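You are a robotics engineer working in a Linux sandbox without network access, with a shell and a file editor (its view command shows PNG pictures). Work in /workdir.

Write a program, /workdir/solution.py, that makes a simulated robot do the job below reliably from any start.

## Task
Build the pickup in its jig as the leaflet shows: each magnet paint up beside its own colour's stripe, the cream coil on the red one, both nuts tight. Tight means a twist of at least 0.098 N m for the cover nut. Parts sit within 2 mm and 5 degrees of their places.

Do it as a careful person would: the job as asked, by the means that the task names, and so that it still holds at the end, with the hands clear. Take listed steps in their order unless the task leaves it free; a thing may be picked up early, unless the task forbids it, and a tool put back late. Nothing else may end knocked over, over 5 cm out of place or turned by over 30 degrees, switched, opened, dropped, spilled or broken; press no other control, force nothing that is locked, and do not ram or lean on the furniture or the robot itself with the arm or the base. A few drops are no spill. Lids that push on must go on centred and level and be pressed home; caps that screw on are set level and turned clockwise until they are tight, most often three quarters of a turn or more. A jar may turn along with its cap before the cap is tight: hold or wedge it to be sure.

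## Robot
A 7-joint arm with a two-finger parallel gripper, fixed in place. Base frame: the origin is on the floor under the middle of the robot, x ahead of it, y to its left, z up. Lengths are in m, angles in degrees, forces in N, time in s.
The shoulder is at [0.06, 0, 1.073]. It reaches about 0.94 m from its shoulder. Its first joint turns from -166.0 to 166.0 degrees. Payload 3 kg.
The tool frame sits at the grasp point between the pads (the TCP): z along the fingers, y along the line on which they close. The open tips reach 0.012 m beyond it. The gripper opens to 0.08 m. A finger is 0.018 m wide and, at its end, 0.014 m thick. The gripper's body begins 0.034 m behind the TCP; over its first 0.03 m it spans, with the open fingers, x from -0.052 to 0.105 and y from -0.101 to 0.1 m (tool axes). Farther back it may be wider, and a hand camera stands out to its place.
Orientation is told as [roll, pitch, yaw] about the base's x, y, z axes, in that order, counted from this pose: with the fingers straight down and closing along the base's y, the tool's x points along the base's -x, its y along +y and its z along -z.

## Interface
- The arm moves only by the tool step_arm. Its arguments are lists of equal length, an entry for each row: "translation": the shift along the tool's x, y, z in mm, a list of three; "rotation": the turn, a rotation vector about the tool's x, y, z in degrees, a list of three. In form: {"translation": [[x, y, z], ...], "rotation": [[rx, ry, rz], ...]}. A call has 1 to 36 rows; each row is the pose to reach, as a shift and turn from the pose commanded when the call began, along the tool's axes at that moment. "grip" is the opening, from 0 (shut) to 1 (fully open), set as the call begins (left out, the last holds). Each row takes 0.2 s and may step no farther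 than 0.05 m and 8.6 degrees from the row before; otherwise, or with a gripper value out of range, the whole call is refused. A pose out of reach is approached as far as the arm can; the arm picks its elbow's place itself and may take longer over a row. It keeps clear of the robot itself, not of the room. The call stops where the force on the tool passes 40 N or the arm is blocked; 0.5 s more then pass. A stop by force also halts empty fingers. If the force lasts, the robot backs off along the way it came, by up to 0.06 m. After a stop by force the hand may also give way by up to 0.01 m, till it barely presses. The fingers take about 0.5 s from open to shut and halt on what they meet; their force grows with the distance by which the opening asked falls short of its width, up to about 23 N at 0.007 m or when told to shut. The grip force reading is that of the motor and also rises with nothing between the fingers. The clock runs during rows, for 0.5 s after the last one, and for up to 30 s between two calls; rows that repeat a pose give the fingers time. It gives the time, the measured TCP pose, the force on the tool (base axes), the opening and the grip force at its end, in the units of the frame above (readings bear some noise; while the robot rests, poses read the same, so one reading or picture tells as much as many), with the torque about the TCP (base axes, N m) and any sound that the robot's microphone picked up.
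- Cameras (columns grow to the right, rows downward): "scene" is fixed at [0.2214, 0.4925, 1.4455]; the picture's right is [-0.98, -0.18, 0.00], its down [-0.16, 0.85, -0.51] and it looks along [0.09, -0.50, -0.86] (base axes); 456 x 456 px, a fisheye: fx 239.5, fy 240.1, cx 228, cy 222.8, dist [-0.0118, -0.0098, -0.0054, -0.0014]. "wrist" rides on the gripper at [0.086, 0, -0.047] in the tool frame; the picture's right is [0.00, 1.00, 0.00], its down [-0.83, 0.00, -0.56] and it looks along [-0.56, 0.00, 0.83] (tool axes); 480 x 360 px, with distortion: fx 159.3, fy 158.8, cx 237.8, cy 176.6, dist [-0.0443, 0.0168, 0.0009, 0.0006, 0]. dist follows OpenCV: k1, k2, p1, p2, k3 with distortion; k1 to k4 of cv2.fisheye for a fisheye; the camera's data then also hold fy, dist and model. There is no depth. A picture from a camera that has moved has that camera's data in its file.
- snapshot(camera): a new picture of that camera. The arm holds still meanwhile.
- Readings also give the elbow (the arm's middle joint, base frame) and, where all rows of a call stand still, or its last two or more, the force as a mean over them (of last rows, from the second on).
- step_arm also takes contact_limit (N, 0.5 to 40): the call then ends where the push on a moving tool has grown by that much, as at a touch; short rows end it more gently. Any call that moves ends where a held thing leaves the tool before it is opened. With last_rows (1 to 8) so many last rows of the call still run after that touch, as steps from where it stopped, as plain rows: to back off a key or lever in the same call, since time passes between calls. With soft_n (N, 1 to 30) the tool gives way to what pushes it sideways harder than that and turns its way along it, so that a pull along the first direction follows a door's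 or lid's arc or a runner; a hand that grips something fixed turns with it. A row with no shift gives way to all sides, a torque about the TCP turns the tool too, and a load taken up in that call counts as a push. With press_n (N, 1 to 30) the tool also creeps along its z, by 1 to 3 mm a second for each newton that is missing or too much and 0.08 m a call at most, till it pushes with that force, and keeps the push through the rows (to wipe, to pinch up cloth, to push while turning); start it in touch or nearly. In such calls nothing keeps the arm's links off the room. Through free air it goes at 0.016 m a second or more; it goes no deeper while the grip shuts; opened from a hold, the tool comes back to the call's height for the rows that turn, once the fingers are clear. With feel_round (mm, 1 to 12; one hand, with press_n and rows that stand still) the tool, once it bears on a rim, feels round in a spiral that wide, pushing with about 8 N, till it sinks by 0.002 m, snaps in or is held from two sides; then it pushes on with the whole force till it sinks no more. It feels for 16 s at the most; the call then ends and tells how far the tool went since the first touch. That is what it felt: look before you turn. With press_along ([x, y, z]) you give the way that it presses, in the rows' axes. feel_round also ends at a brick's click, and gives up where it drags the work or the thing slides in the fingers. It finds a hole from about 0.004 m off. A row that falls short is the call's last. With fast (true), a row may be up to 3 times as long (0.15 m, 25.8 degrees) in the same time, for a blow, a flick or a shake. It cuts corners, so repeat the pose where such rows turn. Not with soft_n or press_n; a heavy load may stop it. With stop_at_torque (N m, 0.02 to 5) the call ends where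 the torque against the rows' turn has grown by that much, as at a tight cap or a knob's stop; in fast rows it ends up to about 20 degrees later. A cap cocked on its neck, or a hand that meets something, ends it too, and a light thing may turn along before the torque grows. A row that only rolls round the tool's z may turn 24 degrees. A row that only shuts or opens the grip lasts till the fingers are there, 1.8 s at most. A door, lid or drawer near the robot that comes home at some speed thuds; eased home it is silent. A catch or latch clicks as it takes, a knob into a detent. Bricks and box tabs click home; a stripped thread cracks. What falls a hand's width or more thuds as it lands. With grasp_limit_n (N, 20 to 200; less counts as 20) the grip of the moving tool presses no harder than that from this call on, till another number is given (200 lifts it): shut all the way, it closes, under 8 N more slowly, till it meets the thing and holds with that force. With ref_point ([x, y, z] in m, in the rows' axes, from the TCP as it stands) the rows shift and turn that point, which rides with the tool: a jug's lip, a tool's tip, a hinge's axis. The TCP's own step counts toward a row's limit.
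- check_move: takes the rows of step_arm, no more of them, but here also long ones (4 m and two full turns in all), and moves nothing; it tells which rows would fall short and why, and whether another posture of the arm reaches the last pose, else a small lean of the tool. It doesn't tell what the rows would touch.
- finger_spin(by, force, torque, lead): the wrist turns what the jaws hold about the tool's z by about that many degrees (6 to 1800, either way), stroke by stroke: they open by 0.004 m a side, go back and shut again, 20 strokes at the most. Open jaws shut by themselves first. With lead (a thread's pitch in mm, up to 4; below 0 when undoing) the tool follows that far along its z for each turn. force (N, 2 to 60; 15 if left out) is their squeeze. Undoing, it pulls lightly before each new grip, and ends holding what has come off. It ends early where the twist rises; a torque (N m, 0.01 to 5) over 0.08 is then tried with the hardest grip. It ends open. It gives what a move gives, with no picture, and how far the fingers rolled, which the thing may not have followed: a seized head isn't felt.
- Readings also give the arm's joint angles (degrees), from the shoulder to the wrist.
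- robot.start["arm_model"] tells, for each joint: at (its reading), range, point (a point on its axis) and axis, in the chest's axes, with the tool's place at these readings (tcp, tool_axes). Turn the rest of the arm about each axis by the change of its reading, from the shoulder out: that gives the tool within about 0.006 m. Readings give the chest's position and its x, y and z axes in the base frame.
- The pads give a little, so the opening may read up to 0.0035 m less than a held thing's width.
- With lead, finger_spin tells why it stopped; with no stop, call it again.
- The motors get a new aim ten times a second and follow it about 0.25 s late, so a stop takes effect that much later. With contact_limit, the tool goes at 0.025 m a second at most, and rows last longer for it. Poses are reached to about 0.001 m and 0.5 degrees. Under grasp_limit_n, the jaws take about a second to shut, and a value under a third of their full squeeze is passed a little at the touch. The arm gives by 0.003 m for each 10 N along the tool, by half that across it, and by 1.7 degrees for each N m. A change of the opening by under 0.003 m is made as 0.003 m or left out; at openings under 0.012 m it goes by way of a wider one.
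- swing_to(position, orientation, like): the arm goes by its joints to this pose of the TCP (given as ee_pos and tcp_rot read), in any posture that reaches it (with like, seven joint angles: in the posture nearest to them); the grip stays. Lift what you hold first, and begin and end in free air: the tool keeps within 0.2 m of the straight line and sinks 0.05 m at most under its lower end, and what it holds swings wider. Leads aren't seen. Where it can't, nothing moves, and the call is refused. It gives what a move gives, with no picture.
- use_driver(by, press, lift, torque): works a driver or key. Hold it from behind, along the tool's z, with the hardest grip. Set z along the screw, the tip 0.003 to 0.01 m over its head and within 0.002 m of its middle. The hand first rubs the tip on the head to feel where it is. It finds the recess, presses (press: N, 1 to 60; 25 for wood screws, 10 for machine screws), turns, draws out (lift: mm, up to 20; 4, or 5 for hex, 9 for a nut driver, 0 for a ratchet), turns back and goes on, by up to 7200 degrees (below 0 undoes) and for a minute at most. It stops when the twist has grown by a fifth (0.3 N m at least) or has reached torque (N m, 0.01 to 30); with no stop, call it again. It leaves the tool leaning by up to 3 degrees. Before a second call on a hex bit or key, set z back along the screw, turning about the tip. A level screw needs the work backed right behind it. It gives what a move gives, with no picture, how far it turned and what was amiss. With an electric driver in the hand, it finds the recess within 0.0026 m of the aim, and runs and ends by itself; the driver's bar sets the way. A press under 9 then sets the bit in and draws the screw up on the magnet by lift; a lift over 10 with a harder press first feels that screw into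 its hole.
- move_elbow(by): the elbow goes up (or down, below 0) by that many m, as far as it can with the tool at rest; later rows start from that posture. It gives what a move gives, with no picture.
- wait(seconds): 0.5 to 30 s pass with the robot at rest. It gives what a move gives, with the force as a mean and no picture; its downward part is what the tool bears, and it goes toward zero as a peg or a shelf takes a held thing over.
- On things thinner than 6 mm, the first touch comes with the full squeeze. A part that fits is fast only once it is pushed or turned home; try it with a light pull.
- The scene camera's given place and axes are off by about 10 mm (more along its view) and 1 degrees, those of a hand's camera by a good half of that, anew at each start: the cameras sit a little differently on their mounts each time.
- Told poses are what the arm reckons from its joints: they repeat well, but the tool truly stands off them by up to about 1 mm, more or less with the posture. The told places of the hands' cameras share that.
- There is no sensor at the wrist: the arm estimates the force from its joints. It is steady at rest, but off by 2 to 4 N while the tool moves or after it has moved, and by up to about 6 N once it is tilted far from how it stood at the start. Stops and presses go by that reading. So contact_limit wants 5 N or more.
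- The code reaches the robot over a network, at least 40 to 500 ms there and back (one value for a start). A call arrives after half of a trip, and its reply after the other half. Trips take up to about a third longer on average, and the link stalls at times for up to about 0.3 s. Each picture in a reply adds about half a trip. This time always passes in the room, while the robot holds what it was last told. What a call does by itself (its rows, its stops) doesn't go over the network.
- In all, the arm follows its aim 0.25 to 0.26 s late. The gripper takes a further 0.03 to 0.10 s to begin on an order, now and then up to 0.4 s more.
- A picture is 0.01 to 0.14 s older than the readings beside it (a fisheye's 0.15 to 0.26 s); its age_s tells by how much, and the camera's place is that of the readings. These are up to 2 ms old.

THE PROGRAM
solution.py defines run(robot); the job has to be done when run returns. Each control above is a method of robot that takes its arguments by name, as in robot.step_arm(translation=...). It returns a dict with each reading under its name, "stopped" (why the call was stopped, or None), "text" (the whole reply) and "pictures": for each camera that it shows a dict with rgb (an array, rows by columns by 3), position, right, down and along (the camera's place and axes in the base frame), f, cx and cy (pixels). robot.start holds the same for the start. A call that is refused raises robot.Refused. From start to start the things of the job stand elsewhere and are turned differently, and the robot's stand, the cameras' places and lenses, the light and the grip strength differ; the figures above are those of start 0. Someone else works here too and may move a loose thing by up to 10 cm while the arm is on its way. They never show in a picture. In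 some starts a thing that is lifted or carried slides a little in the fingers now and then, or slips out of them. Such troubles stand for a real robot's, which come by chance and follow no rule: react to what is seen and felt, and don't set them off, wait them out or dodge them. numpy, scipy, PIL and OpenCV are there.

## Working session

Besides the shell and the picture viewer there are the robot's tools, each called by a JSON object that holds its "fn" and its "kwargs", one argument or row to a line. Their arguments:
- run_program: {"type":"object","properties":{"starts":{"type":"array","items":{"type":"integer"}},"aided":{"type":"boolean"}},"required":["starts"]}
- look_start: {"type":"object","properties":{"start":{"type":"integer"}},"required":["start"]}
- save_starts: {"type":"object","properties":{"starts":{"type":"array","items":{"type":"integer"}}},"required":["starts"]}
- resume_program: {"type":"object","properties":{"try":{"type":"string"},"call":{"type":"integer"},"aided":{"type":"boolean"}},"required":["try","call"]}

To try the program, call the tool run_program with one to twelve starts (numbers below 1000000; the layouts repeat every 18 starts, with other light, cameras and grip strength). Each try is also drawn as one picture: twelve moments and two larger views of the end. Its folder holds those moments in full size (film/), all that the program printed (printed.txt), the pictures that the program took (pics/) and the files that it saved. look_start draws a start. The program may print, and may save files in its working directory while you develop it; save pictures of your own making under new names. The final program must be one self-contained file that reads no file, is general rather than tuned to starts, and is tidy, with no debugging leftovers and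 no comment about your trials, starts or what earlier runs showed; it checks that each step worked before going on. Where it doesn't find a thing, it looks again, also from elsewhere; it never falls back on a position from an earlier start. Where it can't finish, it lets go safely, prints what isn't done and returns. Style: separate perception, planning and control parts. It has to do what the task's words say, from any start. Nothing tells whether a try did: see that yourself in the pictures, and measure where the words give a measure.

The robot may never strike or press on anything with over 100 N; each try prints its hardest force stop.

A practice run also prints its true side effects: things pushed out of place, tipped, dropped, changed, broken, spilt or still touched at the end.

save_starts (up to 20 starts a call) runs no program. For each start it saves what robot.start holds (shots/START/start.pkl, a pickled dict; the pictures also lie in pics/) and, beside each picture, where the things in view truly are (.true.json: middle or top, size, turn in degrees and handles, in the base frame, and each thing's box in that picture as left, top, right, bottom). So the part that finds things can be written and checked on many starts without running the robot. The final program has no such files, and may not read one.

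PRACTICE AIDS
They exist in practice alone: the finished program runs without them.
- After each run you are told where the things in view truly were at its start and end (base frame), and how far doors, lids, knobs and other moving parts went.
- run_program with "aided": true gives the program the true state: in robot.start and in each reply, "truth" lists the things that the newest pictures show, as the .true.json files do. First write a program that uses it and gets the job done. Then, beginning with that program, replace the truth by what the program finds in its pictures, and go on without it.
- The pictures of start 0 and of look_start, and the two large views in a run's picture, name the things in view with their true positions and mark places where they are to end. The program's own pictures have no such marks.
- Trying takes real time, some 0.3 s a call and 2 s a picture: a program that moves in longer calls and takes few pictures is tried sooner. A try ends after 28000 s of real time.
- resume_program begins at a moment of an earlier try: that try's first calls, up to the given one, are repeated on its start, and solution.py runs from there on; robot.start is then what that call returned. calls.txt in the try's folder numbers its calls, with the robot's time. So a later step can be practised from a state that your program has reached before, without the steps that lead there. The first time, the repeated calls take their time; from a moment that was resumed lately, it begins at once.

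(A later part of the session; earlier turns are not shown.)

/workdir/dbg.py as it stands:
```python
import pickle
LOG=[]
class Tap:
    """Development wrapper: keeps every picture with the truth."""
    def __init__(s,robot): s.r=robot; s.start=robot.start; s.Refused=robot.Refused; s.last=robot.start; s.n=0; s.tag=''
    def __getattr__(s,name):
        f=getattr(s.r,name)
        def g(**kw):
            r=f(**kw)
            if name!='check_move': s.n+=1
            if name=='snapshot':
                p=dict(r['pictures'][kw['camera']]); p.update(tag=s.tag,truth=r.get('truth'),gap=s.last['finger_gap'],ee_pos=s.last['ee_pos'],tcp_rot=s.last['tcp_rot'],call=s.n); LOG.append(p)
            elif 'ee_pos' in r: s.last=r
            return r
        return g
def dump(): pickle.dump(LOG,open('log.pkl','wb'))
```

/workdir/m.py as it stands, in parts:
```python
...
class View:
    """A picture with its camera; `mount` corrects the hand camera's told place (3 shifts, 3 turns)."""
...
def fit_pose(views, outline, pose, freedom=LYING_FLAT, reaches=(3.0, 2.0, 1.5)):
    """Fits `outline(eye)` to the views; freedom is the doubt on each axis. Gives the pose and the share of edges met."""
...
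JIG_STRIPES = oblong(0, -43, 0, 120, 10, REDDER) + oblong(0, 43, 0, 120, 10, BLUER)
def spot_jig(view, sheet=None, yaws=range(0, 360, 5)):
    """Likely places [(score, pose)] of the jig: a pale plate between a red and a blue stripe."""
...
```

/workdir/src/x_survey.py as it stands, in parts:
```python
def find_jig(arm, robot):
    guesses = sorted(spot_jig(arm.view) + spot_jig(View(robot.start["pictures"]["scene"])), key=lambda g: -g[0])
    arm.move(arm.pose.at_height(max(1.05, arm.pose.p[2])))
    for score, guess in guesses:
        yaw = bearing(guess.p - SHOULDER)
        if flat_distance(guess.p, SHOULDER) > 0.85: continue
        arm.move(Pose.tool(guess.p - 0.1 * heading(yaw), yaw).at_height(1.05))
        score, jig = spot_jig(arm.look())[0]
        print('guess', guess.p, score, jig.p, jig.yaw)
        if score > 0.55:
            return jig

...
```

{"fn": "run_program", "kwargs": {
  "starts": [0,1,2,3,4,5,6,7,8,9,10,11],
  "aided": true
}}

```text
start 0: the program ran to its end; ended at 78 s after 44 calls; force stops 0; side effects: none; picture: runs/009_start0/film.png
truly, at the start (base frame, m): baseplate middle [0.312, 0.402, 0.758], turned 144.0 degrees; red magnet middle [0.283, 0.62, 0.757], turned -43.0 degrees; cream coil middle [0.411, 0.239, 0.747], turned 138.0 degrees; blue magnet middle [0.32, 0.66, 0.757], turned -43.0 degrees; black coil middle [0.494, 0.247, 0.747], turned 145.0 degrees; pole piece middle [0.211, 0.412, 0.75], turned -146.0 degrees; pole piece middle [0.178, 0.473, 0.75], turned 177.0 degrees; pole piece middle [0.153, 0.457, 0.75], turned -82.0 degrees; pole piece middle [0.1, 0.58, 0.75], turned 120.0 degrees; pole piece middle [0.119, 0.517, 0.75], turned 156.0 degrees; pole piece middle [0.343, 0.776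, 0.75], turned 97.0 degrees; pole piece middle [0.091, 0.618, 0.75], turned 150.0 degrees; pickup cover middle [0.572, 0.374, 0.748], turned -9.0 degrees; pole holder middle [0.218, 0.557, 0.748], turned -45.0 degrees
truly, at the end (base frame, m): baseplate middle [0.312, 0.402, 0.758], turned 144.0 degrees; red magnet middle [0.283, 0.62, 0.757], turned -43.0 degrees; cream coil middle [0.411, 0.239, 0.747], turned 138.0 degrees; blue magnet middle [0.32, 0.66, 0.757], turned -43.0 degrees; black coil middle [0.494, 0.247, 0.747], turned 145.0 degrees; pole piece middle [0.343, 0.776, 0.75], turned 97.0 degrees; pole piece middle [0.426, 0.632, 0.75], turned -116.0 degrees; pickup cover middle [0.572, 0.374, 0.748], turned -9.0 degrees; magnet rest middle [0.302, 0.64, 0.747], turned -43.0 degrees; pole holder middle [0.218, 0.557, 0.748], turned -45.0 degrees; pickup leaflet middle [0.614, 0.664, 0.873], turned -48.0 degrees
guess [0.4391 0.4724 0.752 ] 0.6971298456192017 [0.4285 0.4804 0.752 ] -45.0
mount [ 1.7862 -3.606  -2.7734] [ 0.3992 -0.0546 -0.7887] jig [0.4242 0.4735 0.7524] -44.61246744570863 0.2212705940943216

start 1: the program ran to its end; ended at 71 s after 44 calls; force stops 0; side effects: none; picture: runs/009_start1/film.png
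truly, at the start (base frame, m): baseplate middle [0.262, 0.376, 0.758], turned -153.0 degrees; red magnet middle [0.202, 0.631, 0.757], turned -42.0 degrees; cream coil middle [0.36, 0.245, 0.747], turned 34.0 degrees; blue magnet middle [0.238, 0.672, 0.757], turned -42.0 degrees; black coil middle [0.523, 0.336, 0.747], turned -173.0 degrees; pole piece middle [0.148, 0.387, 0.75], turned -150.0 degrees; pole piece middle [0.385, 0.626, 0.75], turned -118.0 degrees; pole piece middle [0.292, 0.581, 0.75], turned 114.0 degrees; pole piece middle [0.129, 0.772, 0.75], turned 140.0 degrees; pole piece middle [0.369, 0.567, 0.75], turned -177.0 degrees; pole piece middle [0.107, 0.457, 0.75], turned 2.0 degrees; pole piece middle [0.325, 0.508, 0.762], turned 40.0 degrees; pole piece middle [0.139, 0.626, 0.75], turned 107.0 degrees; pole piece middle [0.384, 0.561, 0.745], turned 139.0 degrees; pickup cover middle [0.458, 0.498, 0.748], turned 129.0 degrees; cover nut middle [0.467, 0.399, 0.745], turned 127.0 degrees
truly, at the end (base frame, m): baseplate middle [0.262, 0.376, 0.758], turned -153.0 degrees; red magnet middle [0.202, 0.631, 0.757], turned -42.0 degrees; cream coil middle [0.36, 0.245, 0.747], turned 34.0 degrees; blue magnet middle [0.238, 0.672, 0.757], turned -42.0 degrees; black coil middle [0.523, 0.336, 0.747], turned -173.0 degrees; pole piece middle [0.385, 0.626, 0.75], turned -118.0 degrees; pole piece middle [0.292, 0.581, 0.75], turned 114.0 degrees; pole piece middle [0.129, 0.772, 0.75], turned 140.0 degrees; pole piece middle [0.369, 0.567, 0.75], turned -177.0 degrees; pole piece middle [0.139, 0.626, 0.75], turned 107.0 degrees; pole piece middle [0.384, 0.561, 0.745], turned 139.0 degrees; pickup cover middle [0.458, 0.498, 0.748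], turned 129.0 degrees; magnet rest middle [0.22, 0.652, 0.747], turned -42.0 degrees; pole holder middle [0.147, 0.557, 0.748], turned -45.0 degrees; pickup leaflet middle [0.502, 0.726, 0.873], turned -53.0 degrees
guess [0.355  0.4791 0.752 ] 0.9206560850143433 [0.3504 0.4795 0.752 ] -45.0
mount [-5.0702 -5.355   3.7679] [-0.2438  0.4611  0.0045] jig [0.3522 0.4739 0.7521] -44.86912232043369 0.09746487338455838

start 2: the program ran to its end; ended at 56 s after 44 calls; force stops 0; side effects: none; picture: runs/009_start2/film.png
truly, at the start (base frame, m): baseplate middle [0.467, 0.143, 0.758], turned -57.0 degrees; red magnet middle [0.447, 0.437, 0.757], turned -38.0 degrees; cream coil middle [0.676, -0.031, 0.747], turned -66.0 degrees; blue magnet middle [0.48, 0.479, 0.757], turned -38.0 degrees; black coil middle [0.591, 0.067, 0.747], turned 93.0 degrees; pole piece middle [0.314, 0.457, 0.75], turned -130.0 degrees; pole piece middle [0.617, 0.319, 0.75], turned 151.0 degrees; pole piece middle [0.579, 0.397, 0.75], turned 39.0 degrees; pole piece middle [0.345, 0.207, 0.75], turned 108.0 degrees; pole piece middle [0.349, 0.447, 0.75], turned -108.0 degrees; pole piece middle [0.408, 0.226, 0.75], turned -31.0 degrees; pole piece middle [0.72, 0.278, 0.75], turned -44.0 degrees; pole piece middle [0.564, 0.239, 0.762], turned -143.0 degrees; pole piece middle [0.615, 0.18, 0.762], turned -169.0 degrees; pickup cover middle [0.736, 0.166, 0.748], turned -37.0 degrees; cover nut middle [0.722, 0.334, 0.745], turned -80.0 degrees
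truly, at the end (base frame, m): baseplate middle [0.467, 0.143, 0.758], turned -57.0 degrees; red magnet middle [0.447, 0.437, 0.757], turned -38.0 degrees; cream coil middle [0.676, -0.031, 0.747], turned -66.0 degrees; blue magnet middle [0.48, 0.479, 0.757], turned -38.0 degrees; black coil middle [0.591, 0.067, 0.747], turned 93.0 degrees; pole piece middle [0.579, 0.397, 0.75], turned 39.0 degrees; pole piece middle [0.349, 0.447, 0.75], turned -108.0 degrees; pickup cover middle [0.736, 0.166, 0.748], turned -37.0 degrees; magnet rest middle [0.463, 0.458, 0.747], turned -38.0 degrees; pole holder middle [0.359, 0.345, 0.748], turned -45.0 degrees; pickup leaflet middle [0.736, 0.512, 0.873], turned -44.0 degrees
guess [0.5787 0.2595 0.752 ] 0.6243120431900024 [0.5776 0.266  0.752 ] -45.0
mount [ -3.1267 -10.6555   5.8705] [-0.2039  0.601  -0.5091] jig [0.5656 0.2606 0.7523] -44.67194950513601 0.3231706287042107

start 3: the program ran to its end; ended at 53 s after 44 calls; force stops 0; side effects: none; picture: runs/009_start3/film.png
truly, at the start (base frame, m): baseplate middle [0.593, 0.153, 0.758], turned 21.0 degrees; red magnet middle [0.747, 0.446, 0.757], turned -103.0 degrees; cream coil middle [0.606, -0.092, 0.747], turned 38.0 degrees; blue magnet middle [0.8, 0.434, 0.757], turned -103.0 degrees; black coil middle [0.619, 0.032, 0.747], turned 122.0 degrees; pole piece middle [0.6, 0.518, 0.75], turned 31.0 degrees; pole piece middle [0.564, 0.249, 0.75], turned 94.0 degrees; pole piece middle [0.655, 0.23, 0.75], turned 152.0 degrees; pole piece middle [0.579, 0.325, 0.75], turned 46.0 degrees; pole piece middle [0.566, 0.485, 0.75], turned -107.0 degrees; pole piece middle [0.558, -0.019, 0.75], turned 164.0 degrees; pickup cover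 middle [0.753, -0.033, 0.748], turned 82.0 degrees; pole holder middle [0.648, 0.39, 0.748], turned -90.0 degrees
truly, at the end (base frame, m): baseplate middle [0.593, 0.153, 0.758], turned 21.0 degrees; red magnet middle [0.747, 0.446, 0.757], turned -103.0 degrees; blue magnet middle [0.8, 0.434, 0.757], turned -103.0 degrees; pole piece middle [0.6, 0.518, 0.75], turned 31.0 degrees; pole piece middle [0.818, 0.225, 0.745], turned -90.0 degrees; pole piece middle [0.564, 0.249, 0.75], turned 94.0 degrees; pole piece middle [0.655, 0.23, 0.75], turned 152.0 degrees; pole piece middle [0.579, 0.325, 0.75], turned 46.0 degrees; pole piece middle [0.752, 0.176, 0.762], turned -132.0 degrees; pole piece middle [0.832, 0.199, 0.75], turned 48.0 degrees; pole piece middle [0.566, 0.485, 0.75], turned -107.0 degrees; pole piece middle [0.814, 0.041, 0.75], turned -131.0 degrees; cover nut middle [0.868, 0.174, 0.745], turned -112.0 degrees; cover nut middle [0.894, 0.07, 0.745], turned 125.0 degrees; magnet rest middle [0.773, 0.44, 0.747], turned -103.0 degrees; pole holder middle [0.648, 0.39, 0.748], turned -90.0 degrees
guess [0.7235 0.2148 0.752 ] 0.9004065990447998 [0.7294 0.1783 0.752 ] -90.00000000000001
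mount [ 2.1149  1.5446 -3.752 ] [-0.4984  0.0816  0.6459] jig [0.7329 0.1839 0.7521] -89.98686257592729 0.13910014694189465
stopped None [ 0.8373 -0.0648  0.8971]

start 4: the program ran to its end; ended at 53 s after 44 calls; force stops 0; side effects: none; picture: runs/009_start4/film.png
truly, at the start (base frame, m): baseplate middle [0.28, 0.476, 0.758], turned 61.0 degrees; red magnet middle [0.296, 0.791, 0.757], turned -23.0 degrees; cream coil middle [0.387, 0.346, 0.747], turned -100.0 degrees; blue magnet middle [0.317, 0.841, 0.757], turned -23.0 degrees; black coil middle [0.495, 0.38, 0.747], turned -51.0 degrees; pole piece middle [0.43, 0.643, 0.75], turned 177.0 degrees; pole piece middle [0.404, 0.702, 0.75], turned 45.0 degrees; pole piece middle [0.368, 0.622, 0.762], turned -4.0 degrees; pole piece middle [0.074, 0.709, 0.75], turned 47.0 degrees; pole piece middle [0.374, 0.544, 0.762], turned 123.0 degrees; pole piece middle [0.409, 0.538, 0.762], turned 162.0 degrees; pole piece middle [0.378, 0.723, 0.75], turned 107.0 degrees; pole piece middle [0.022, 0.743, 0.75], turned -105.0 degrees; pole piece middle [0.268, 0.589, 0.75], turned 45.0 degrees; pickup cover middle [0.572, 0.451, 0.748], turned -64.0 degrees; cover nut middle [0.595, 0.574, 0.745], turned 33.0 degrees
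truly, at the end (base frame, m): baseplate middle [0.28, 0.476, 0.758], turned 61.0 degrees; red magnet middle [0.296, 0.791, 0.757], turned -23.0 degrees; cream coil middle [0.387, 0.346, 0.747], turned -100.0 degrees; blue magnet middle [0.317, 0.841, 0.757], turned -23.0 degrees; black coil middle [0.495, 0.38, 0.747], turned -51.0 degrees; pole piece middle [0.43, 0.643, 0.75], turned 177.0 degrees; pole piece middle [0.404, 0.702, 0.75], turned 45.0 degrees; pole piece middle [0.368, 0.622, 0.762], turned -4.0 degrees; pole piece middle [0.074, 0.709, 0.75], turned 47.0 degrees; pole piece middle [0.374, 0.544, 0.762], turned 123.0 degrees; pole piece middle [0.409, 0.538, 0.762], turned 162.0 degrees; pole piece middle [0.378, 0.723, 0.75], turned 107.0 degrees; pole piece middle [0.268, 0.589, 0.75], turned 45.0 degrees; pickup cover middle [0.572, 0.451, 0.748], turned -64.0 degrees; cover nut middle [0.595, 0.574, 0.745], turned 33.0 degrees; pole holder middle [0.182, 0.663, 0.748], turned -45.0 degrees
guess [0.3797 0.5724 0.752 ] 0.6192102432250977 [0.3837 0.5633 0.752 ] -45.0
mount [1.2339 6.2838 3.4425] [-0.8691  0.201  -0.3414] jig [0.386  0.5781 0.7507] -44.8958310913948 0.28603177605500274

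start 5: the program ran to its end; ended at 55 s after 44 calls; force stops 0; side effects: none; picture: runs/009_start5/film.png
truly, at the start (base frame, m): baseplate middle [0.504, 0.247, 0.758], turned -96.0 degrees; red magnet middle [0.734, 0.499, 0.757], turned -91.0 degrees; cream coil middle [0.515, 0.011, 0.747], turned 144.0 degrees; blue magnet middle [0.788, 0.498, 0.757], turned -91.0 degrees; black coil middle [0.491, 0.119, 0.747], turned -177.0 degrees; pole piece middle [0.633, 0.236, 0.762], turned 139.0 degrees; pole piece middle [0.632, 0.613, 0.75], turned -81.0 degrees; pole piece middle [0.747, 0.315, 0.75], turned -144.0 degrees; pole piece middle [0.456, 0.492, 0.75], turned 73.0 degrees; pole piece middle [0.47, 0.576, 0.75], turned 99.0 degrees; pole piece middle [0.447, 0.44, 0.75], turned -151.0 degrees; pole piece middle [0.434, 0.207, 0.75], turned 161.0 degrees; pole piece middle [0.674, 0.502, 0.75], turned 57.0 degrees; pole piece middle [0.537, 0.155, 0.75], turned 134.0 degrees; pole piece middle [0.562, 0.37, 0.75], turned 102.0 degrees; pickup cover middle [0.668, 0.08, 0.748], turned -56.0 degrees
truly, at the end (base frame, m): baseplate middle [0.504, 0.247, 0.758], turned -96.0 degrees; red magnet middle [0.734, 0.499, 0.757], turned -91.0 degrees; cream coil middle [0.515, 0.011, 0.747], turned 144.0 degrees; blue magnet middle [0.788, 0.498, 0.757], turned -91.0 degrees; black coil middle [0.491, 0.119, 0.747], turned -177.0 degrees; pole piece middle [0.633, 0.236, 0.762], turned 139.0 degrees; pole piece middle [0.632, 0.613, 0.75], turned -81.0 degrees; pole piece middle [0.747, 0.315, 0.75], turned -144.0 degrees; pole piece middle [0.456, 0.492, 0.75], turned 73.0 degrees; pole piece middle [0.447, 0.44,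 0.75], turned -151.0 degrees; pole piece middle [0.434, 0.207, 0.75], turned 161.0 degrees; pole piece middle [0.674, 0.502, 0.75], turned 57.0 degrees; pole piece middle [0.537, 0.155, 0.75], turned 134.0 degrees; pole piece middle [0.562, 0.37, 0.75], turned 102.0 degrees; pickup cover middle [0.668, 0.08, 0.748], turned -56.0 degrees; cover nut middle [0.763, 0.072, 0.745], turned -67.0 degrees
guess [0.6334 0.2837 0.752 ] 0.8610061407089233 [0.6311 0.282  0.752 ] -90.00000000000001
mount [ 0.7083 -1.258   2.3538] [-0.5919  0.5965 -0.4925] jig [0.6335 0.2866 0.752 ] -89.79624524346198 0.17273710285915264

start 6: the program ran to its end; ended at 60 s after 44 calls; force stops 0; side effects: none; picture: runs/009_start6/film.png
truly, at the start (base frame, m): baseplate middle [0.356, 0.314, 0.758], turned -5.0 degrees; red magnet middle [0.379, 0.57, 0.757], turned -45.0 degrees; cream coil middle [0.629, 0.083, 0.747], turned 78.0 degrees; blue magnet middle [0.417, 0.608, 0.757], turned -45.0 degrees; black coil middle [0.49, 0.202, 0.747], turned -70.0 degrees; pole piece middle [0.244, 0.403, 0.75], turned 52.0 degrees; pole piece middle [0.315, 0.561, 0.75], turned -2.0 degrees; pickup cover middle [0.645, 0.262, 0.748], turned -58.0 degrees; pole holder middle [0.289, 0.486, 0.748], turned -45.0 degrees; magnet rest middle [0.398, 0.589, 0.747], turned -45.0 degrees
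truly, at the end (base frame, m): baseplate middle [0.356, 0.314, 0.758], turned -5.0 degrees; red magnet middle [0.379, 0.57, 0.757], turned -45.0 degrees; cream coil middle [0.629, 0.083, 0.747], turned 78.0 degrees; blue magnet middle [0.417, 0.608, 0.757], turned -45.0 degrees; black coil middle [0.49, 0.202, 0.747], turned -70.0 degrees; pole piece middle [0.315, 0.561, 0.75], turned -2.0 degrees; pole piece middle [0.563, 0.528, 0.75], turned 15.0 degrees; pickup cover middle [0.645, 0.262, 0.748], turned -58.0 degrees; magnet rest middle [0.398, 0.589, 0.747], turned -45.0 degrees; pole holder middle [0.289, 0.486, 0.748], turned -45.0 degrees; pickup leaflet middle [0.75, 0.584, 0.873], turned -49.0 degrees
guess [0.5037 0.3978 0.752 ] 0.8869482278823853 [0.4977 0.4037 0.752 ] -45.0
mount [ 1.786  -2.9926  6.002 ] [0.2186 0.0939 0.0613] jig [0.4936 0.4021 0.7516] -45.04990116243238 0.12000659593160407

start 7: the program ran to its end; ended at 53 s after 44 calls; force stops 0; side effects: none; picture: runs/009_start7/film.png
truly, at the start (base frame, m): baseplate middle [0.231, 0.439, 0.758], turned 56.0 degrees; red magnet middle [0.207, 0.725, 0.757], turned -68.0 degrees; cream coil middle [0.503, 0.233, 0.747], turned 100.0 degrees; blue magnet middle [0.257, 0.746, 0.757], turned -68.0 degrees; black coil middle [0.333, 0.378, 0.747], turned -21.0 degrees; pole piece middle [0.073, 0.72, 0.75], turned -104.0 degrees; pole piece middle [0.185, 0.825, 0.75], turned 97.0 degrees; pole piece middle [0.239, 0.352, 0.75], turned -28.0 degrees; pole piece middle [0.298, 0.638, 0.745], turned 45.0 degrees; pole piece middle [0.259, 0.617, 0.75], turned 70.0 degrees; pole piece middle [0.018, 0.64, 0.75], turned 105.0 degrees; pickup cover middle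 [0.524, 0.421, 0.748], turned -64.0 degrees; cover nut middle [0.662, 0.508, 0.745], turned -88.0 degrees; pole holder middle [0.147, 0.628, 0.748], turned -45.0 degrees; magnet rest middle [0.232, 0.735, 0.747], turned -68.0 degrees
truly, at the end (base frame, m): baseplate middle [0.231, 0.439, 0.758], turned 56.0 degrees; red magnet middle [0.207, 0.725, 0.757], turned -68.0 degrees; cream coil middle [0.503, 0.233, 0.747], turned 100.0 degrees; blue magnet middle [0.257, 0.746, 0.757], turned -68.0 degrees; black coil middle [0.333, 0.378, 0.747], turned -21.0 degrees; pole piece middle [0.073, 0.72, 0.75], turned -104.0 degrees; pole piece middle [0.185, 0.825, 0.75], turned 97.0 degrees; pole piece middle [0.332, 0.544, 0.762], turned -40.0 degrees; pole piece middle [0.422, 0.557, 0.75], turned 36.0 degrees; pole piece middle [0.298, 0.638, 0.745], turned 45.0 degrees; pole piece middle [0.259, 0.617, 0.75], turned 70.0 degrees; pickup cover middle [0.524, 0.421, 0.748], turned -64.0 degrees; cover nut middle [0.494, 0.572, 0.745], turned -60.0 degrees; cover nut middle [0.662, 0.508, 0.745], turned -88.0 degrees; magnet rest middle [0.232, 0.735, 0.747], turned -68.0 degrees; pole holder middle [0.147, 0.628, 0.748], turned -45.0 degrees
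guess [0.3466 0.5419 0.752 ] 0.8481504917144775 [0.3532 0.5321 0.752 ] -45.0
mount [0.6701 4.0363 7.4913] [-0.4205  0.122   0.6567] jig [0.3533 0.5424 0.7518] -45.085917775474314 0.09285560005135501

start 8: the program ran to its end; ended at 62 s after 44 calls; force stops 0; side effects: none; picture: runs/009_start8/film.png
truly, at the start (base frame, m): baseplate middle [0.436, 0.238, 0.758], turned 173.0 degrees; red magnet middle [0.461, 0.519, 0.757], turned -26.0 degrees; cream coil middle [0.584, 0.106, 0.747], turned -14.0 degrees; blue magnet middle [0.485, 0.568, 0.757], turned -26.0 degrees; black coil middle [0.666, 0.122, 0.747], turned 129.0 degrees; pole piece middle [0.628, 0.468, 0.75], turned -101.0 degrees; pole piece middle [0.648, 0.503, 0.75], turned -163.0 degrees; pole piece middle [0.588, 0.422, 0.75], turned 7.0 degrees; pole piece middle [0.528, 0.165, 0.75], turned -19.0 degrees; pole piece middle [0.407, 0.467, 0.75], turned 87.0 degrees; pole piece middle [0.373, 0.487, 0.75], turned -3.0 degrees; pole piece middle [0.376, 0.311, 0.75], turned -17.0 degrees; pole piece middle [0.671, 0.467, 0.75], turned -121.0 degrees; pole piece middle [0.56, 0.246, 0.75], turned 39.0 degrees; pole piece middle [0.705, 0.401, 0.75], turned -74.0 degrees; pickup cover middle [0.728, 0.189, 0.748], turned -40.0 degrees
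truly, at the end (base frame, m): baseplate middle [0.436, 0.238, 0.758], turned 173.0 degrees; red magnet middle [0.461, 0.519, 0.757], turned -26.0 degrees; cream coil middle [0.584, 0.106, 0.747], turned -14.0 degrees; blue magnet middle [0.485, 0.568, 0.757], turned -26.0 degrees; black coil middle [0.666, 0.122, 0.747], turned 129.0 degrees; pole piece middle [0.628, 0.468, 0.75], turned -101.0 degrees; pole piece middle [0.648, 0.503, 0.75], turned -163.0 degrees; pole piece middle [0.588, 0.422, 0.75], turned 7.0 degrees; pole piece middle [0.407, 0.467, 0.75], turned 87.0 degrees; pole piece middle [0.373, 0.487, 0.75], turned -3.0 degrees; pole piece middle [0.671, 0.467, 0.75], turned -121.0 degrees; pickup cover middle [0.728, 0.189, 0.748], turned -40.0 degrees; cover nut middle [0.69, 0.326, 0.745], turned -17.0 degrees; cover nut middle [0.636, 0.384, 0.745], turned 146.0 degrees; magnet rest middle [0.473, 0.543, 0.747], turned -26.0 degrees; pole holder middle [0.359, 0.416, 0.748], turned -45.0 degrees
guess [0.555  0.3353 0.752 ] 0.6666941046714783 [0.5522 0.3339 0.752 ] -45.0
mount [-7.1907  6.2625 -1.1911] [-0.3038 -0.0289  0.3163] jig [0.5655 0.331  0.7512] -44.60451478694915 0.22427698372462967

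start 9: the program ran to its end; ended at 45 s after 46 calls; force stops 3, the hardest at 42 N; side effects: none; picture: runs/009_start9/film.png
truly, at the start (base frame, m): baseplate middle [0.288, 0.398, 0.758], turned 167.0 degrees; red magnet middle [0.289, 0.754, 0.757], turned -44.0 degrees; cream coil middle [0.414, 0.336, 0.747], turned 79.0 degrees; blue magnet middle [0.326, 0.793, 0.757], turned -44.0 degrees; black coil middle [0.495, 0.405, 0.747], turned -45.0 degrees; pole piece middle [0.471, 0.613, 0.75], turned 130.0 degrees; pole piece middle [0.412, 0.535, 0.762], turned 29.0 degrees; pole piece middle [0.378, 0.521, 0.762], turned 88.0 degrees; pole piece middle [0.337, 0.602, 0.762], turned -105.0 degrees; pole piece middle [0.273, 0.583, 0.75], turned 24.0 degrees; pickup cover middle [0.538, 0.541, 0.748], turned -121.0 degrees; cover nut middle [0.69, 0.5, 0.745], turned 74.0 degrees; burnt valve middle [0.622, 0.315, 0.786], turned -45.0 degrees; cage nut middle [0.699, 0.216, 0.905], turned -45.0 degrees; valve holder middle [0.622, 0.315, 0.75], turned -41.0 degrees; rectifier valve middle [0.725, 0.19, 0.843], turned -45.0 degrees
truly, at the end (base frame, m): baseplate middle [0.288, 0.398, 0.758], turned 167.0 degrees; red magnet middle [0.289, 0.754, 0.757], turned -44.0 degrees; cream coil middle [0.414, 0.336, 0.747], turned 79.0 degrees; blue magnet middle [0.326, 0.793, 0.757], turned -44.0 degrees; black coil middle [0.495, 0.405, 0.747], turned -45.0 degrees; pole piece middle [0.471, 0.613, 0.75], turned 130.0 degrees; pole piece middle [0.412, 0.535, 0.762], turned 29.0 degrees; pole piece middle [0.378, 0.521, 0.762], turned 88.0 degrees; pole piece middle [0.337, 0.602, 0.762], turned -105.0 degrees; pole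 piece middle [0.137, 0.561, 0.75], turned -46.0 degrees; pole piece middle [0.074, 0.66, 0.75], turned -111.0 degrees; pickup cover middle [0.538, 0.541, 0.748], turned -121.0 degrees; cover nut middle [0.69, 0.5, 0.745], turned 74.0 degrees; cover nut middle [0.729, 0.547, 0.745], turned 107.0 degrees; rectifier valve middle [0.726, 0.207, 0.843], turned -45.0 degrees; valve cage middle [0.766, 0.168, 0.864], turned -45.0 degrees
guess [0.3818 0.5681 0.752 ] 0.5343717336654663 [0.3855 0.5732 0.752 ] -45.0
guess [ 0.8287 -0.0245  0.752 ] 0.5540845990180969 [0.9348 0.0581 0.752 ] 0.0
mount [0. 0. 0.] [0. 0. 0.] jig [0.9348 0.0581 0.752 ] 0.0 inf
stopped stopped in row 4: the force on the tool passed its limit at 40 N (the readings are from after the stop); the commanded pose is now the measured one [0.8304 0.122  0.897 ]
stopped stopped in row 4: the force on the tool passed its limit at 42 N (the readings are from after the stop); the commanded pose is now the measured one [0.8262 0.1459 0.897 ]
stopped stopped in row 4: the force on the tool passed its limit at 40 N (the readings are from after the stop); the commanded pose is now the measured one [0.7948 0.1781 0.897 ]

start 10: the program ran to its end; ended at 68 s after 44 calls; force stops 0; side effects: none; picture: runs/009_start10/film.png
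truly, at the start (base frame, m): baseplate middle [0.424, 0.319, 0.758], turned -12.0 degrees; red magnet middle [0.665, 0.491, 0.757], turned -74.0 degrees; cream coil middle [0.426, 0.212, 0.747], turned 145.0 degrees; blue magnet middle [0.717, 0.506, 0.757], turned -74.0 degrees; black coil middle [0.555, 0.051, 0.747], turned -95.0 degrees; pole piece middle [0.634, 0.276, 0.762], turned -16.0 degrees; pole piece middle [0.395, 0.446, 0.75], turned -67.0 degrees; pole piece middle [0.732, 0.185, 0.75], turned 59.0 degrees; pole piece middle [0.531, 0.642, 0.75], turned 153.0 degrees; pole piece middle [0.663, 0.261, 0.75], turned -49.0 degrees; pole piece middle [0.447, 0.459, 0.745], turned -85.0 degrees; pole piece middle [0.521, 0.278, 0.75], turned 17.0 degrees; pole piece middle [0.514, 0.391, 0.75], turned 134.0 degrees; pole piece middle [0.521, 0.313, 0.75], turned 52.0 degrees; pickup cover middle [0.642, 0.116, 0.748], turned 91.0 degrees; cover nut middle [0.715, 0.107, 0.745], turned -22.0 degrees
truly, at the end (base frame, m): baseplate middle [0.424, 0.319, 0.758], turned -12.0 degrees; red magnet middle [0.665, 0.491, 0.757], turned -74.0 degrees; cream coil middle [0.426, 0.212, 0.747], turned 145.0 degrees; blue magnet middle [0.717, 0.506, 0.757], turned -74.0 degrees; black coil middle [0.555, 0.051, 0.747], turned -95.0 degrees; pole piece middle [0.634, 0.276, 0.762], turned -16.0 degrees; pole piece middle [0.732, 0.185, 0.75], turned 59.0 degrees; pole piece middle [0.737, 0.251, 0.75], turned -131.0 degrees; pole piece middle [0.531, 0.642, 0.75], turned 153.0 degrees; pole piece middle [0.663, 0.261, 0.75], turned -49.0 degrees; pole piece middle [0.514, 0.391, 0.75], turned 134.0 degrees; pole piece middle [0.521, 0.313, 0.75], turned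 52.0 degrees; pickup cover middle [0.642, 0.116, 0.748], turned 91.0 degrees; magnet rest middle [0.691, 0.499, 0.747], turned -74.0 degrees; pole holder middle [0.508, 0.522, 0.748], turned -91.0 degrees; pickup leaflet middle [0.902, 0.295, 0.873], turned -98.0 degrees
guess [0.5792 0.2877 0.752 ] 0.9066014289855957 [0.5769 0.2845 0.752 ] -90.00000000000001
mount [-5.2475  0.8183  3.009 ] [-0.3297  0.3413  0.2853] jig [0.5825 0.2853 0.7513] -90.09025753823275 0.1348686904950752

start 11: the program ran to its end; ended at 72 s after 44 calls; force stops 0; side effects: none; picture: runs/009_start11/film.png
truly, at the start (base frame, m): baseplate middle [0.396, 0.343, 0.758], turned -55.0 degrees; red magnet middle [0.371, 0.642, 0.757], turned -44.0 degrees; cream coil middle [0.487, 0.256, 0.747], turned 54.0 degrees; blue magnet middle [0.409, 0.682, 0.757], turned -44.0 degrees; black coil middle [0.624, 0.211, 0.747], turned -50.0 degrees; pole piece middle [0.338, 0.584, 0.75], turned 86.0 degrees; pole piece middle [0.576, 0.582, 0.75], turned -34.0 degrees; pole piece middle [0.492, 0.37, 0.75], turned -125.0 degrees; pole piece middle [0.546, 0.511, 0.745], turned 134.0 degrees; pole piece middle [0.341, 0.446, 0.75], turned -123.0 degrees; pickup cover middle [0.631, 0.332, 0.748], turned -50.0 degrees; cover nut middle [0.628, 0.553, 0.745], turned -108.0 degrees; cover nut middle [0.715, 0.375, 0.745], turned 80.0 degrees; burnt valve middle [0.728, 0.209, 0.786], turned -45.0 degrees; valve holder middle [0.728, 0.209, 0.75], turned -41.0 degrees; cage nut middle [0.805, 0.11, 0.905], turned -45.0 degrees
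truly, at the end (base frame, m): baseplate middle [0.396, 0.343, 0.758], turned -55.0 degrees; red magnet middle [0.371, 0.642, 0.757], turned -44.0 degrees; cream coil middle [0.487, 0.256, 0.747], turned 54.0 degrees; blue magnet middle [0.409, 0.682, 0.757], turned -44.0 degrees; black coil middle [0.624, 0.211, 0.747], turned -50.0 degrees; pole piece middle [0.185, 0.676, 0.75], turned 53.0 degrees; pole piece middle [0.292, 0.746, 0.75], turned 144.0 degrees; pole piece middle [0.308, 0.773, 0.75], turned 85.0 degrees; pole piece middle [0.41, 0.775, 0.75], turned -126.0 degrees; pole piece middle [0.338, 0.584, 0.75], turned 86.0 degrees; pole piece middle [0.576, 0.582, 0.75], turned -34.0 degrees; pole piece middle [0.546, 0.511, 0.745], turned 134.0 degrees; pickup cover middle [0.631, 0.332, 0.748], turned -50.0 degrees; cover nut middle [0.628, 0.553, 0.745], turned -108.0 degrees; magnet rest middle [0.39, 0.662, 0.747], turned -44.0 degrees; pole holder middle [0.289, 0.557, 0.748], turned -45.0 degrees
guess [0.4893 0.4827 0.752 ] 0.8600543737411499 [0.4848 0.4724 0.752 ] -45.0
mount [-4.0931  2.2869  5.3743] [-0.2725 -0.0724 -0.8   ] jig [0.4948 0.4711 0.7514] -44.672434642347014 0.12706645272634248
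```

```bash
cd /workdir && cat > t6.py <<'EOF'
import pickle,sys,time
from m import *
np.set_printoptions(suppress=True,precision=4,linewidth=200)
for s in range(12):
    L=pickle.load(open(f'runs/009_start{s}/log.pkl','rb'))
    for p in L:
        if p['tag']!='find': continue
        v=View(p)
        out=[]
        for sc,j in spot_jig(v):
            pose,met=fit_pose([v],lambda e:JIG_STRIPES,j,(10,10,0,0,0,5),(5,3,2))
            out.append((round(sc,2),round(met,2),pose.p[:2].round(3).tolist()))
        print(s,out)
EOF
python3 t6.py
```

```text
0 [(0.7, 0.86, [0.43, 0.479]), (0.37, 0.4, [0.321, 0.66]), (0.3, 0.27, [0.132, 0.461])]
1 [(0.92, 0.77, [0.352, 0.478]), (0.33, 0.33, [0.225, 0.572]), (0.32, 0.42, [0.229, 0.674])]
2 [(0.62, 0.79, [0.574, 0.266]), (0.54, 0.43, [0.429, 0.415]), (0.29, 0.37, [0.532, 0.416])]
3 [(0.9, 0.64, [0.728, 0.179]), (0.39, 0.39, [0.785, 0.447]), (0.3, 0.19, [0.689, 0.469])]
4 [(0.62, 0.6, [0.381, 0.564]), (0.42, 0.35, [0.313, 0.813]), (0.28, 0.3, [0.263, 0.733])]
5 [(0.86, 0.9, [0.632, 0.281]), (0.42, 0.36, [0.695, 0.488]), (0.32, 0.41, [0.787, 0.487])]
6 [(0.89, 0.87, [0.498, 0.402]), (0.51, 0.36, [0.358, 0.546]), (0.31, 0.4, [0.595, 0.649])]
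7 [(0.85, 0.84, [0.352, 0.534]), (0.41, 0.43, [0.236, 0.741]), (0.34, 0.31, [0.309, 0.836])]
8 [(0.67, 0.65, [0.552, 0.33]), (0.49, 0.42, [0.432, 0.478]), (0.3, 0.36, [0.43, 0.155])]
9 [(0.53, 0.64, [0.381, 0.57]), (0.48, 0.4, [0.257, 0.705]), (0.27, 0.3, [0.261, 0.398])]
9 [(0.55, 0.26, [0.943, 0.06]), (0.47, 0.43, [0.872, -0.091]), (0.38, 0.28, [0.828, 0.0])]
10 [(0.91, 0.94, [0.578, 0.285]), (0.4, 0.32, [0.621, 0.474]), (0.31, 0.35, [0.708, 0.49])]
11 [(0.86, 0.84, [0.486, 0.471]), (0.44, 0.53, [0.344, 0.619]), (0.31, 0.21, [0.168, 0.471])]
```

```bash
cd /workdir && python3 - <<'EOF'
s=open('src/x_survey.py').read()
s=s.replace("""        print('guess', guess.p, score, jig.p, jig.yaw)
        if score > 0.55:""","""        jig, met = fit_pose([arm.view], lambda eye: JIG_STRIPES, jig, (10, 10, 0, 0, 0, 5), (5, 3, 2))
        print('guess', guess.p, score, met, jig.p, jig.yaw)
        if score + met > 1.05 and met > 0.5:""")
open('src/x_survey.py','w').write(s)
EOF
cat src/p1_camera.py src/p2_view.py src/p3_edges.py src/p4_jig.py src/p7_arm.py dbg.py src/x_survey.py > solution.py
```

```text
(no output)
```

{"fn": "run_program", "kwargs": {
  "starts": [9,12,13,14,15,16,17],
  "aided": true
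}}

```text
start 9: the program ran to its end; ended at 56 s after 44 calls; force stops 0; side effects: none; picture: runs/010_start9/film.png
truly, at the start (base frame, m): baseplate middle [0.288, 0.398, 0.758], turned 167.0 degrees; red magnet middle [0.289, 0.754, 0.757], turned -44.0 degrees; cream coil middle [0.414, 0.336, 0.747], turned 79.0 degrees; blue magnet middle [0.326, 0.793, 0.757], turned -44.0 degrees; black coil middle [0.495, 0.405, 0.747], turned -45.0 degrees; pole piece middle [0.471, 0.613, 0.75], turned 130.0 degrees; pole piece middle [0.412, 0.535, 0.762], turned 29.0 degrees; pole piece middle [0.378, 0.521, 0.762], turned 88.0 degrees; pole piece middle [0.337, 0.602, 0.762], turned -105.0 degrees; pole piece middle [0.273, 0.583, 0.75], turned 24.0 degrees; pickup cover middle [0.538, 0.541, 0.748], turned -121.0 degrees; cover nut middle [0.69, 0.5, 0.745], turned 74.0 degrees; burnt valve middle [0.622, 0.315, 0.786], turned -45.0 degrees; cage nut middle [0.699, 0.216, 0.905], turned -45.0 degrees; valve holder middle [0.622, 0.315, 0.75], turned -41.0 degrees; rectifier valve middle [0.725, 0.19, 0.843], turned -45.0 degrees
truly, at the end (base frame, m): baseplate middle [0.288, 0.398, 0.758], turned 167.0 degrees; red magnet middle [0.289, 0.754, 0.757], turned -44.0 degrees; cream coil middle [0.414, 0.336, 0.747], turned 79.0 degrees; blue magnet middle [0.326, 0.793, 0.757], turned -44.0 degrees; black coil middle [0.495, 0.405, 0.747], turned -45.0 degrees; pole piece middle [0.236, 0.709, 0.75], turned 122.0 degrees; pole piece middle [0.471, 0.613, 0.75], turned 130.0 degrees; pole piece middle [0.412, 0.535, 0.762], turned 29.0 degrees; pole piece middle [0.138, 0.823, 0.75], turned -127.0 degrees; pole piece middle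 [0.209, 0.743, 0.75], turned 14.0 degrees; pole piece middle [0.337, 0.602, 0.762], turned -105.0 degrees; pole piece middle [0.273, 0.583, 0.75], turned 24.0 degrees; pickup cover middle [0.538, 0.541, 0.748], turned -121.0 degrees; pole holder middle [0.182, 0.663, 0.748], turned -45.0 degrees; magnet rest middle [0.307, 0.774, 0.747], turned -44.0 degrees; pickup leaflet middle [0.603, 0.797, 0.873], turned -40.0 degrees
guess [0.3818 0.5681 0.752 ] 0.5550262928009033 0.5677083333333334 [0.3833 0.5707 0.752 ] -42.5443749330164
mount [ 1.1725  2.153  -4.9028] [-0.7462  0.3504 -0.0441] jig [0.3854 0.5799 0.752 ] -44.40818013637144 0.2934335582732541

start 12: the program crashed; ended at 26 s after 13 calls; force stops 0; side effects: none; picture: runs/010_start12/film.png
truly, at the start (base frame, m): baseplate middle [0.249, 0.449, 0.758], turned -17.0 degrees; red magnet middle [0.185, 0.738, 0.757], turned -42.0 degrees; cream coil middle [0.365, 0.269, 0.747], turned -52.0 degrees; blue magnet middle [0.22, 0.779, 0.757], turned -42.0 degrees; black coil middle [0.411, 0.425, 0.747], turned -34.0 degrees; pole piece middle [0.066, 0.579, 0.75], turned -60.0 degrees; pole piece middle [-0.019, 0.727, 0.75], turned 35.0 degrees; pole piece middle [0.29, 0.317, 0.75], turned -155.0 degrees; pole piece middle [0.266, 0.824, 0.75], turned 78.0 degrees; pole piece middle [0.133, 0.482, 0.75], turned -72.0 degrees; pole piece middle [0.119, 0.805, 0.75], turned -171.0 degrees; pole piece middle [0.017, 0.605, 0.75], turned 160.0 degrees; pickup cover middle [0.577, 0.455, 0.748], turned 110.0 degrees
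truly, at the end (base frame, m): baseplate middle [0.249, 0.449, 0.758], turned -17.0 degrees; red magnet middle [0.185, 0.738, 0.757], turned -42.0 degrees; cream coil middle [0.365, 0.269, 0.747], turned -52.0 degrees; blue magnet middle [0.22, 0.779, 0.757], turned -42.0 degrees; black coil middle [0.411, 0.425, 0.747], turned -34.0 degrees; pole piece middle [0.066, 0.579, 0.75], turned -60.0 degrees; pole piece middle [-0.019, 0.727, 0.75], turned 35.0 degrees; pole piece middle [0.29, 0.317, 0.75], turned -155.0 degrees; pole piece middle [0.119, 0.805, 0.75], turned -171.0 degrees; pole piece middle [0.017, 0.605, 0.75], turned 160.0 degrees; pickup cover middle [0.577, 0.455, 0.748], turned 110.0 degrees
guess [0.3099 0.5914 0.752 ] 0.4664795696735382 0.5208333333333334 [0.3214 0.5775 0.752 ] -47.16893966682349
guess [0.2059 0.7834 0.752 ] 0.46882715821266174 0.53125 [0.3211 0.5773 0.752 ] -47.18818477311825
guess [0.5716 0.6332 0.752 ] 0.46706363558769226 0.5 [0.3214 0.5774 0.752 ] -47.03046891227416
guess [0.1476 0.1612 0.752 ] 0.4468877613544464 0.4739583333333333 [0.3207 0.5796 0.752 ] -45.57299014178332
guess [0.3076 0.2372 0.752 ] 0.44827762246131897 0.46875 [0.3207 0.5795 0.752 ] -45.64345609998492
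guess [0.3099 0.2874 0.752 ] 0.45015525817871094 0.46875 [0.3205 0.5794 0.752 ] -45.6218829636025
Traceback (most recent call last):
  File "solution.py", line 492, in run
    bench = jig if jig.R[:, 1] @ (jig.p - SHOULDER) > 0 else jig @ Pose.level([0, 0, 0], 180)
                   ^^^^^
AttributeError: 'NoneType' object has no attribute 'R'

start 13: the program ran to its end; ended at 56 s after 44 calls; force stops 0; side effects: none; picture: runs/010_start13/film.png
truly, at the start (base frame, m): baseplate middle [0.407, 0.139, 0.758], turned -35.0 degrees; red magnet middle [0.39, 0.483, 0.757], turned -59.0 degrees; cream coil middle [0.531, 0.069, 0.747], turned -99.0 degrees; blue magnet middle [0.436, 0.511, 0.757], turned -59.0 degrees; black coil middle [0.569, 0.154, 0.747], turned -59.0 degrees; pole piece middle [0.171, 0.381, 0.75], turned 159.0 degrees; pole piece middle [0.311, 0.565, 0.75], turned -86.0 degrees; pole piece middle [0.272, 0.525, 0.75], turned -170.0 degrees; pole piece middle [0.385, 0.661, 0.75], turned 143.0 degrees; pole piece middle [0.29, 0.625, 0.75], turned -143.0 degrees; pole piece middle [0.347, 0.228, 0.75], turned -25.0 degrees; pickup cover middle [0.66, 0.224, 0.748], turned -44.0 degrees; pole holder middle [0.289, 0.416, 0.748], turned -45.0 degrees; magnet rest middle [0.413, 0.497, 0.747], turned -59.0 degrees
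truly, at the end (base frame, m): baseplate middle [0.407, 0.139, 0.758], turned -35.0 degrees; red magnet middle [0.39, 0.483, 0.757], turned -59.0 degrees; cream coil middle [0.531, 0.069, 0.747], turned -99.0 degrees; blue magnet middle [0.436, 0.511, 0.757], turned -59.0 degrees; black coil middle [0.569, 0.154, 0.747], turned -59.0 degrees; pole piece middle [0.311, 0.565, 0.75], turned -86.0 degrees; pole piece middle [0.272, 0.525, 0.75], turned -170.0 degrees; pole piece middle [0.5, 0.448, 0.75], turned -122.0 degrees; pole piece middle [0.385, 0.661, 0.75], turned 143.0 degrees; pole piece middle [0.29, 0.625, 0.75], turned -143.0 degrees; pickup cover middle [0.66, 0.224, 0.748], turned -44.0 degrees; magnet rest middle [0.413, 0.497, 0.747], turned -59.0 degrees; pole holder middle [0.289, 0.416, 0.748], turned -45.0 degrees
guess [0.4845 0.3413 0.752 ] 0.6711361408233643 0.8229166666666666 [0.507  0.3304 0.752 ] -45.32840271404339
mount [ 6.2927 -4.9873 -3.6515] [ 0.7495  0.2677 -0.2162] jig [0.4941 0.3304 0.752 ] -44.86279626770974 0.20794309625521706

start 14: the program ran to its end; ended at 59 s after 44 calls; force stops 0; side effects: none; picture: runs/010_start14/film.png
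truly, at the start (base frame, m): baseplate middle [0.502, 0.455, 0.758], turned -94.0 degrees; red magnet middle [0.723, 0.522, 0.757], turned -117.0 degrees; cream coil middle [0.53, 0.148, 0.747], turned -150.0 degrees; blue magnet middle [0.771, 0.497, 0.757], turned -117.0 degrees; black coil middle [0.615, 0.135, 0.747], turned -76.0 degrees; pickup cover middle [0.708, 0.07, 0.748], turned -97.0 degrees; cover nut middle [0.796, 0.011, 0.745], turned -176.0 degrees
truly, at the end (base frame, m): baseplate middle [0.502, 0.455, 0.758], turned -94.0 degrees; red magnet middle [0.723, 0.522, 0.757], turned -117.0 degrees; cream coil middle [0.53, 0.148, 0.747], turned -150.0 degrees; blue magnet middle [0.771, 0.497, 0.757], turned -117.0 degrees; black coil middle [0.615, 0.135, 0.747], turned -76.0 degrees; pole piece middle [0.647, 0.542, 0.75], turned 50.0 degrees; pole piece middle [0.678, 0.613, 0.75], turned -118.0 degrees; pole piece middle [0.775, 0.158, 0.75], turned -128.0 degrees; pole piece middle [0.575, 0.629, 0.75], turned -5.0 degrees; pole piece middle [0.597, 0.363, 0.75], turned -17.0 degrees; pole piece middle [0.68, 0.278, 0.762], turned 20.0 degrees; pickup cover middle [0.708, 0.07, 0.748], turned -97.0 degrees; cover nut middle [0.797, 0.234, 0.745], turned 65.0 degrees; cover nut middle [0.796, 0.011, 0.745], turned -176.0 degrees; pole holder middle [0.598, 0.49, 0.748], turned -90.0 degrees; magnet rest middle [0.747, 0.51, 0.747], turned -117.0 degrees
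guess [0.6877 0.2926 0.752 ] 0.8016400337219238 0.859375 [0.6798 0.2819 0.752 ] -89.49386467781254
mount [ 0.5011 -0.0326  9.6958] [-0.0139  0.0719  0.3306] jig [0.682  0.2845 0.7508] -89.84669118070538 0.16142670082286964

start 15: the program ran to its end; ended at 71 s after 44 calls; force stops 0; side effects: none; picture: runs/010_start15/film.png
truly, at the start (base frame, m): baseplate middle [0.384, 0.325, 0.758], turned 139.0 degrees; red magnet middle [0.432, 0.583, 0.757], turned -48.0 degrees; cream coil middle [0.584, 0.176, 0.747], turned 8.0 degrees; blue magnet middle [0.471, 0.619, 0.757], turned -48.0 degrees; black coil middle [0.516, 0.27, 0.747], turned -11.0 degrees; pole piece middle [0.14, 0.468, 0.75], turned -122.0 degrees; pickup cover middle [0.655, 0.271, 0.748], turned -48.0 degrees; pole holder middle [0.289, 0.486, 0.748], turned -45.0 degrees
truly, at the end (base frame, m): baseplate middle [0.384, 0.325, 0.758], turned 139.0 degrees; red magnet middle [0.432, 0.583, 0.757], turned -48.0 degrees; cream coil middle [0.584, 0.176, 0.747], turned 8.0 degrees; blue magnet middle [0.471, 0.619, 0.757], turned -48.0 degrees; black coil middle [0.516, 0.27, 0.747], turned -11.0 degrees; pole piece middle [0.14, 0.468, 0.75], turned -122.0 degrees; pole piece middle [0.416, 0.714, 0.75], turned 63.0 degrees; pole piece middle [0.344, 0.551, 0.75], turned -51.0 degrees; pickup cover middle [0.655, 0.271, 0.748], turned -48.0 degrees; magnet rest middle [0.451, 0.601, 0.747], turned -48.0 degrees; pole holder middle [0.289, 0.486, 0.748], turned -45.0 degrees; pickup leaflet middle [0.652, 0.691, 0.873], turned -51.0 degrees
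guess [0.5066 0.3953 0.752 ] 0.5478998422622681 0.703125 [0.4944 0.3935 0.752 ] -45.55323385213762
mount [1.7653 0.5048 1.1564] [-0.2859  0.7175 -0.1209] jig [0.4939 0.4011 0.7508] -45.195653700990704 0.29344507344263693

start 16: the program ran to its end; ended at 68 s after 44 calls; force stops 0; side effects: none; picture: runs/010_start16/film.png
truly, at the start (base frame, m): baseplate middle [0.187, 0.497, 0.758], turned -42.0 degrees; red magnet middle [0.255, 0.746, 0.757], turned -31.0 degrees; cream coil middle [0.453, 0.311, 0.747], turned 6.0 degrees; blue magnet middle [0.283, 0.792, 0.757], turned -31.0 degrees; black coil middle [0.5, 0.376, 0.747], turned -43.0 degrees; pole piece middle [0.11, 0.635, 0.75], turned -72.0 degrees; pole piece middle [0.326, 0.672, 0.745], turned -135.0 degrees; pole piece middle [0.087, 0.609, 0.75], turned -113.0 degrees; pickup cover middle [0.543, 0.439, 0.748], turned -48.0 degrees; pole holder middle [0.183, 0.663, 0.748], turned -45.0 degrees
truly, at the end (base frame, m): baseplate middle [0.187, 0.497, 0.758], turned -42.0 degrees; red magnet middle [0.255, 0.746, 0.757], turned -31.0 degrees; cream coil middle [0.453, 0.311, 0.747], turned 6.0 degrees; blue magnet middle [0.283, 0.792, 0.757], turned -31.0 degrees; black coil middle [0.5, 0.376, 0.747], turned -43.0 degrees; pole piece middle [0.421, 0.713, 0.75], turned -131.0 degrees; pole piece middle [0.299, 0.521, 0.75], turned -55.0 degrees; pole piece middle [0.46, 0.66, 0.75], turned -82.0 degrees; pole piece middle [0.326, 0.672, 0.745], turned -135.0 degrees; pickup cover middle [0.543, 0.439, 0.748], turned -48.0 degrees; cover nut middle [0.535, 0.529, 0.745], turned 59.0 degrees; magnet rest middle [0.269, 0.769, 0.747], turned -31.0 degrees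; pole holder middle [0.183, 0.663, 0.748], turned -45.0 degrees; pickup leaflet middle [0.646, 0.753, 0.873], turned -34.0 degrees
guess [0.391  0.5818 0.752 ] 0.8742237091064453 0.8854166666666666 [0.3883 0.5797 0.752 ] -45.116882363578895
mount [ 0.7237 -1.2776  0.385 ] [ 0.0105 -0.3634 -0.1357] jig [0.3892 0.5779 0.7522] -45.12318719772475 0.11013498476905267

start 17: the program ran to its end; ended at 57 s after 44 calls; force stops 0; side effects: none; picture: runs/010_start17/film.png
truly, at the start (base frame, m): baseplate middle [0.374, 0.25, 0.758], turned -167.0 degrees; red magnet middle [0.446, 0.528, 0.757], turned -54.0 degrees; cream coil middle [0.589, 0.073, 0.747], turned 98.0 degrees; blue magnet middle [0.49, 0.56, 0.757], turned -54.0 degrees; black coil middle [0.607, 0.211, 0.747], turned -111.0 degrees; pole piece middle [0.563, 0.448, 0.75], turned -82.0 degrees; pole piece middle [0.581, 0.411, 0.75], turned -139.0 degrees; pole piece middle [0.573, 0.258, 0.745], turned -136.0 degrees; pickup cover middle [0.795, 0.219, 0.748], turned -139.0 degrees; cover nut middle [0.618, 0.457, 0.745], turned 3.0 degrees; cover nut middle [0.678, 0.197, 0.745], turned -62.0 degrees; cage nut middle [0.805, -0.031, 0.905], turned -45.0 degrees; burnt valve middle [0.728, 0.068, 0.786], turned -45.0 degrees; valve holder middle [0.728, 0.068, 0.75], turned -41.0 degrees; rectifier valve middle [0.832, -0.058, 0.843], turned -45.0 degrees; valve cage middle [0.871, -0.098, 0.864], turned -45.0 degrees
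truly, at the end (base frame, m): baseplate middle [0.374, 0.25, 0.758], turned -167.0 degrees; red magnet middle [0.446, 0.528, 0.757], turned -54.0 degrees; cream coil middle [0.589, 0.073, 0.747], turned 98.0 degrees; blue magnet middle [0.49, 0.56, 0.757], turned -54.0 degrees; black coil middle [0.607, 0.211, 0.747], turned -111.0 degrees; pole piece middle [0.523, 0.45, 0.75], turned -171.0 degrees; pole piece middle [0.563, 0.448, 0.75], turned -82.0 degrees; pole piece middle [0.581, 0.411, 0.75], turned -139.0 degrees; pole piece middle [0.337, 0.51, 0.75], turned -17.0 degrees; pole piece middle [0.405, 0.406, 0.75], turned 139.0 degrees; pickup cover middle [0.795, 0.219, 0.748], turned -139.0 degrees; cover nut middle [0.618, 0.457, 0.745], turned 3.0 degrees; magnet rest middle [0.468, 0.544, 0.747], turned -54.0 degrees; pole holder middle [0.289, 0.416, 0.748], turned -45.0 degrees; pickup leaflet middle [0.734, 0.559, 0.873], turned -49.0 degrees
guess [0.4836 0.3427 0.752 ] 0.7756856679916382 0.7604166666666666 [0.4864 0.3291 0.752 ] -44.918233805559225
mount [-0.4114  2.272   2.5613] [-0.4835 -0.5147 -0.0674] jig [0.4941 0.3311 0.7524] -45.09398570847591 0.11047793373797851
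```

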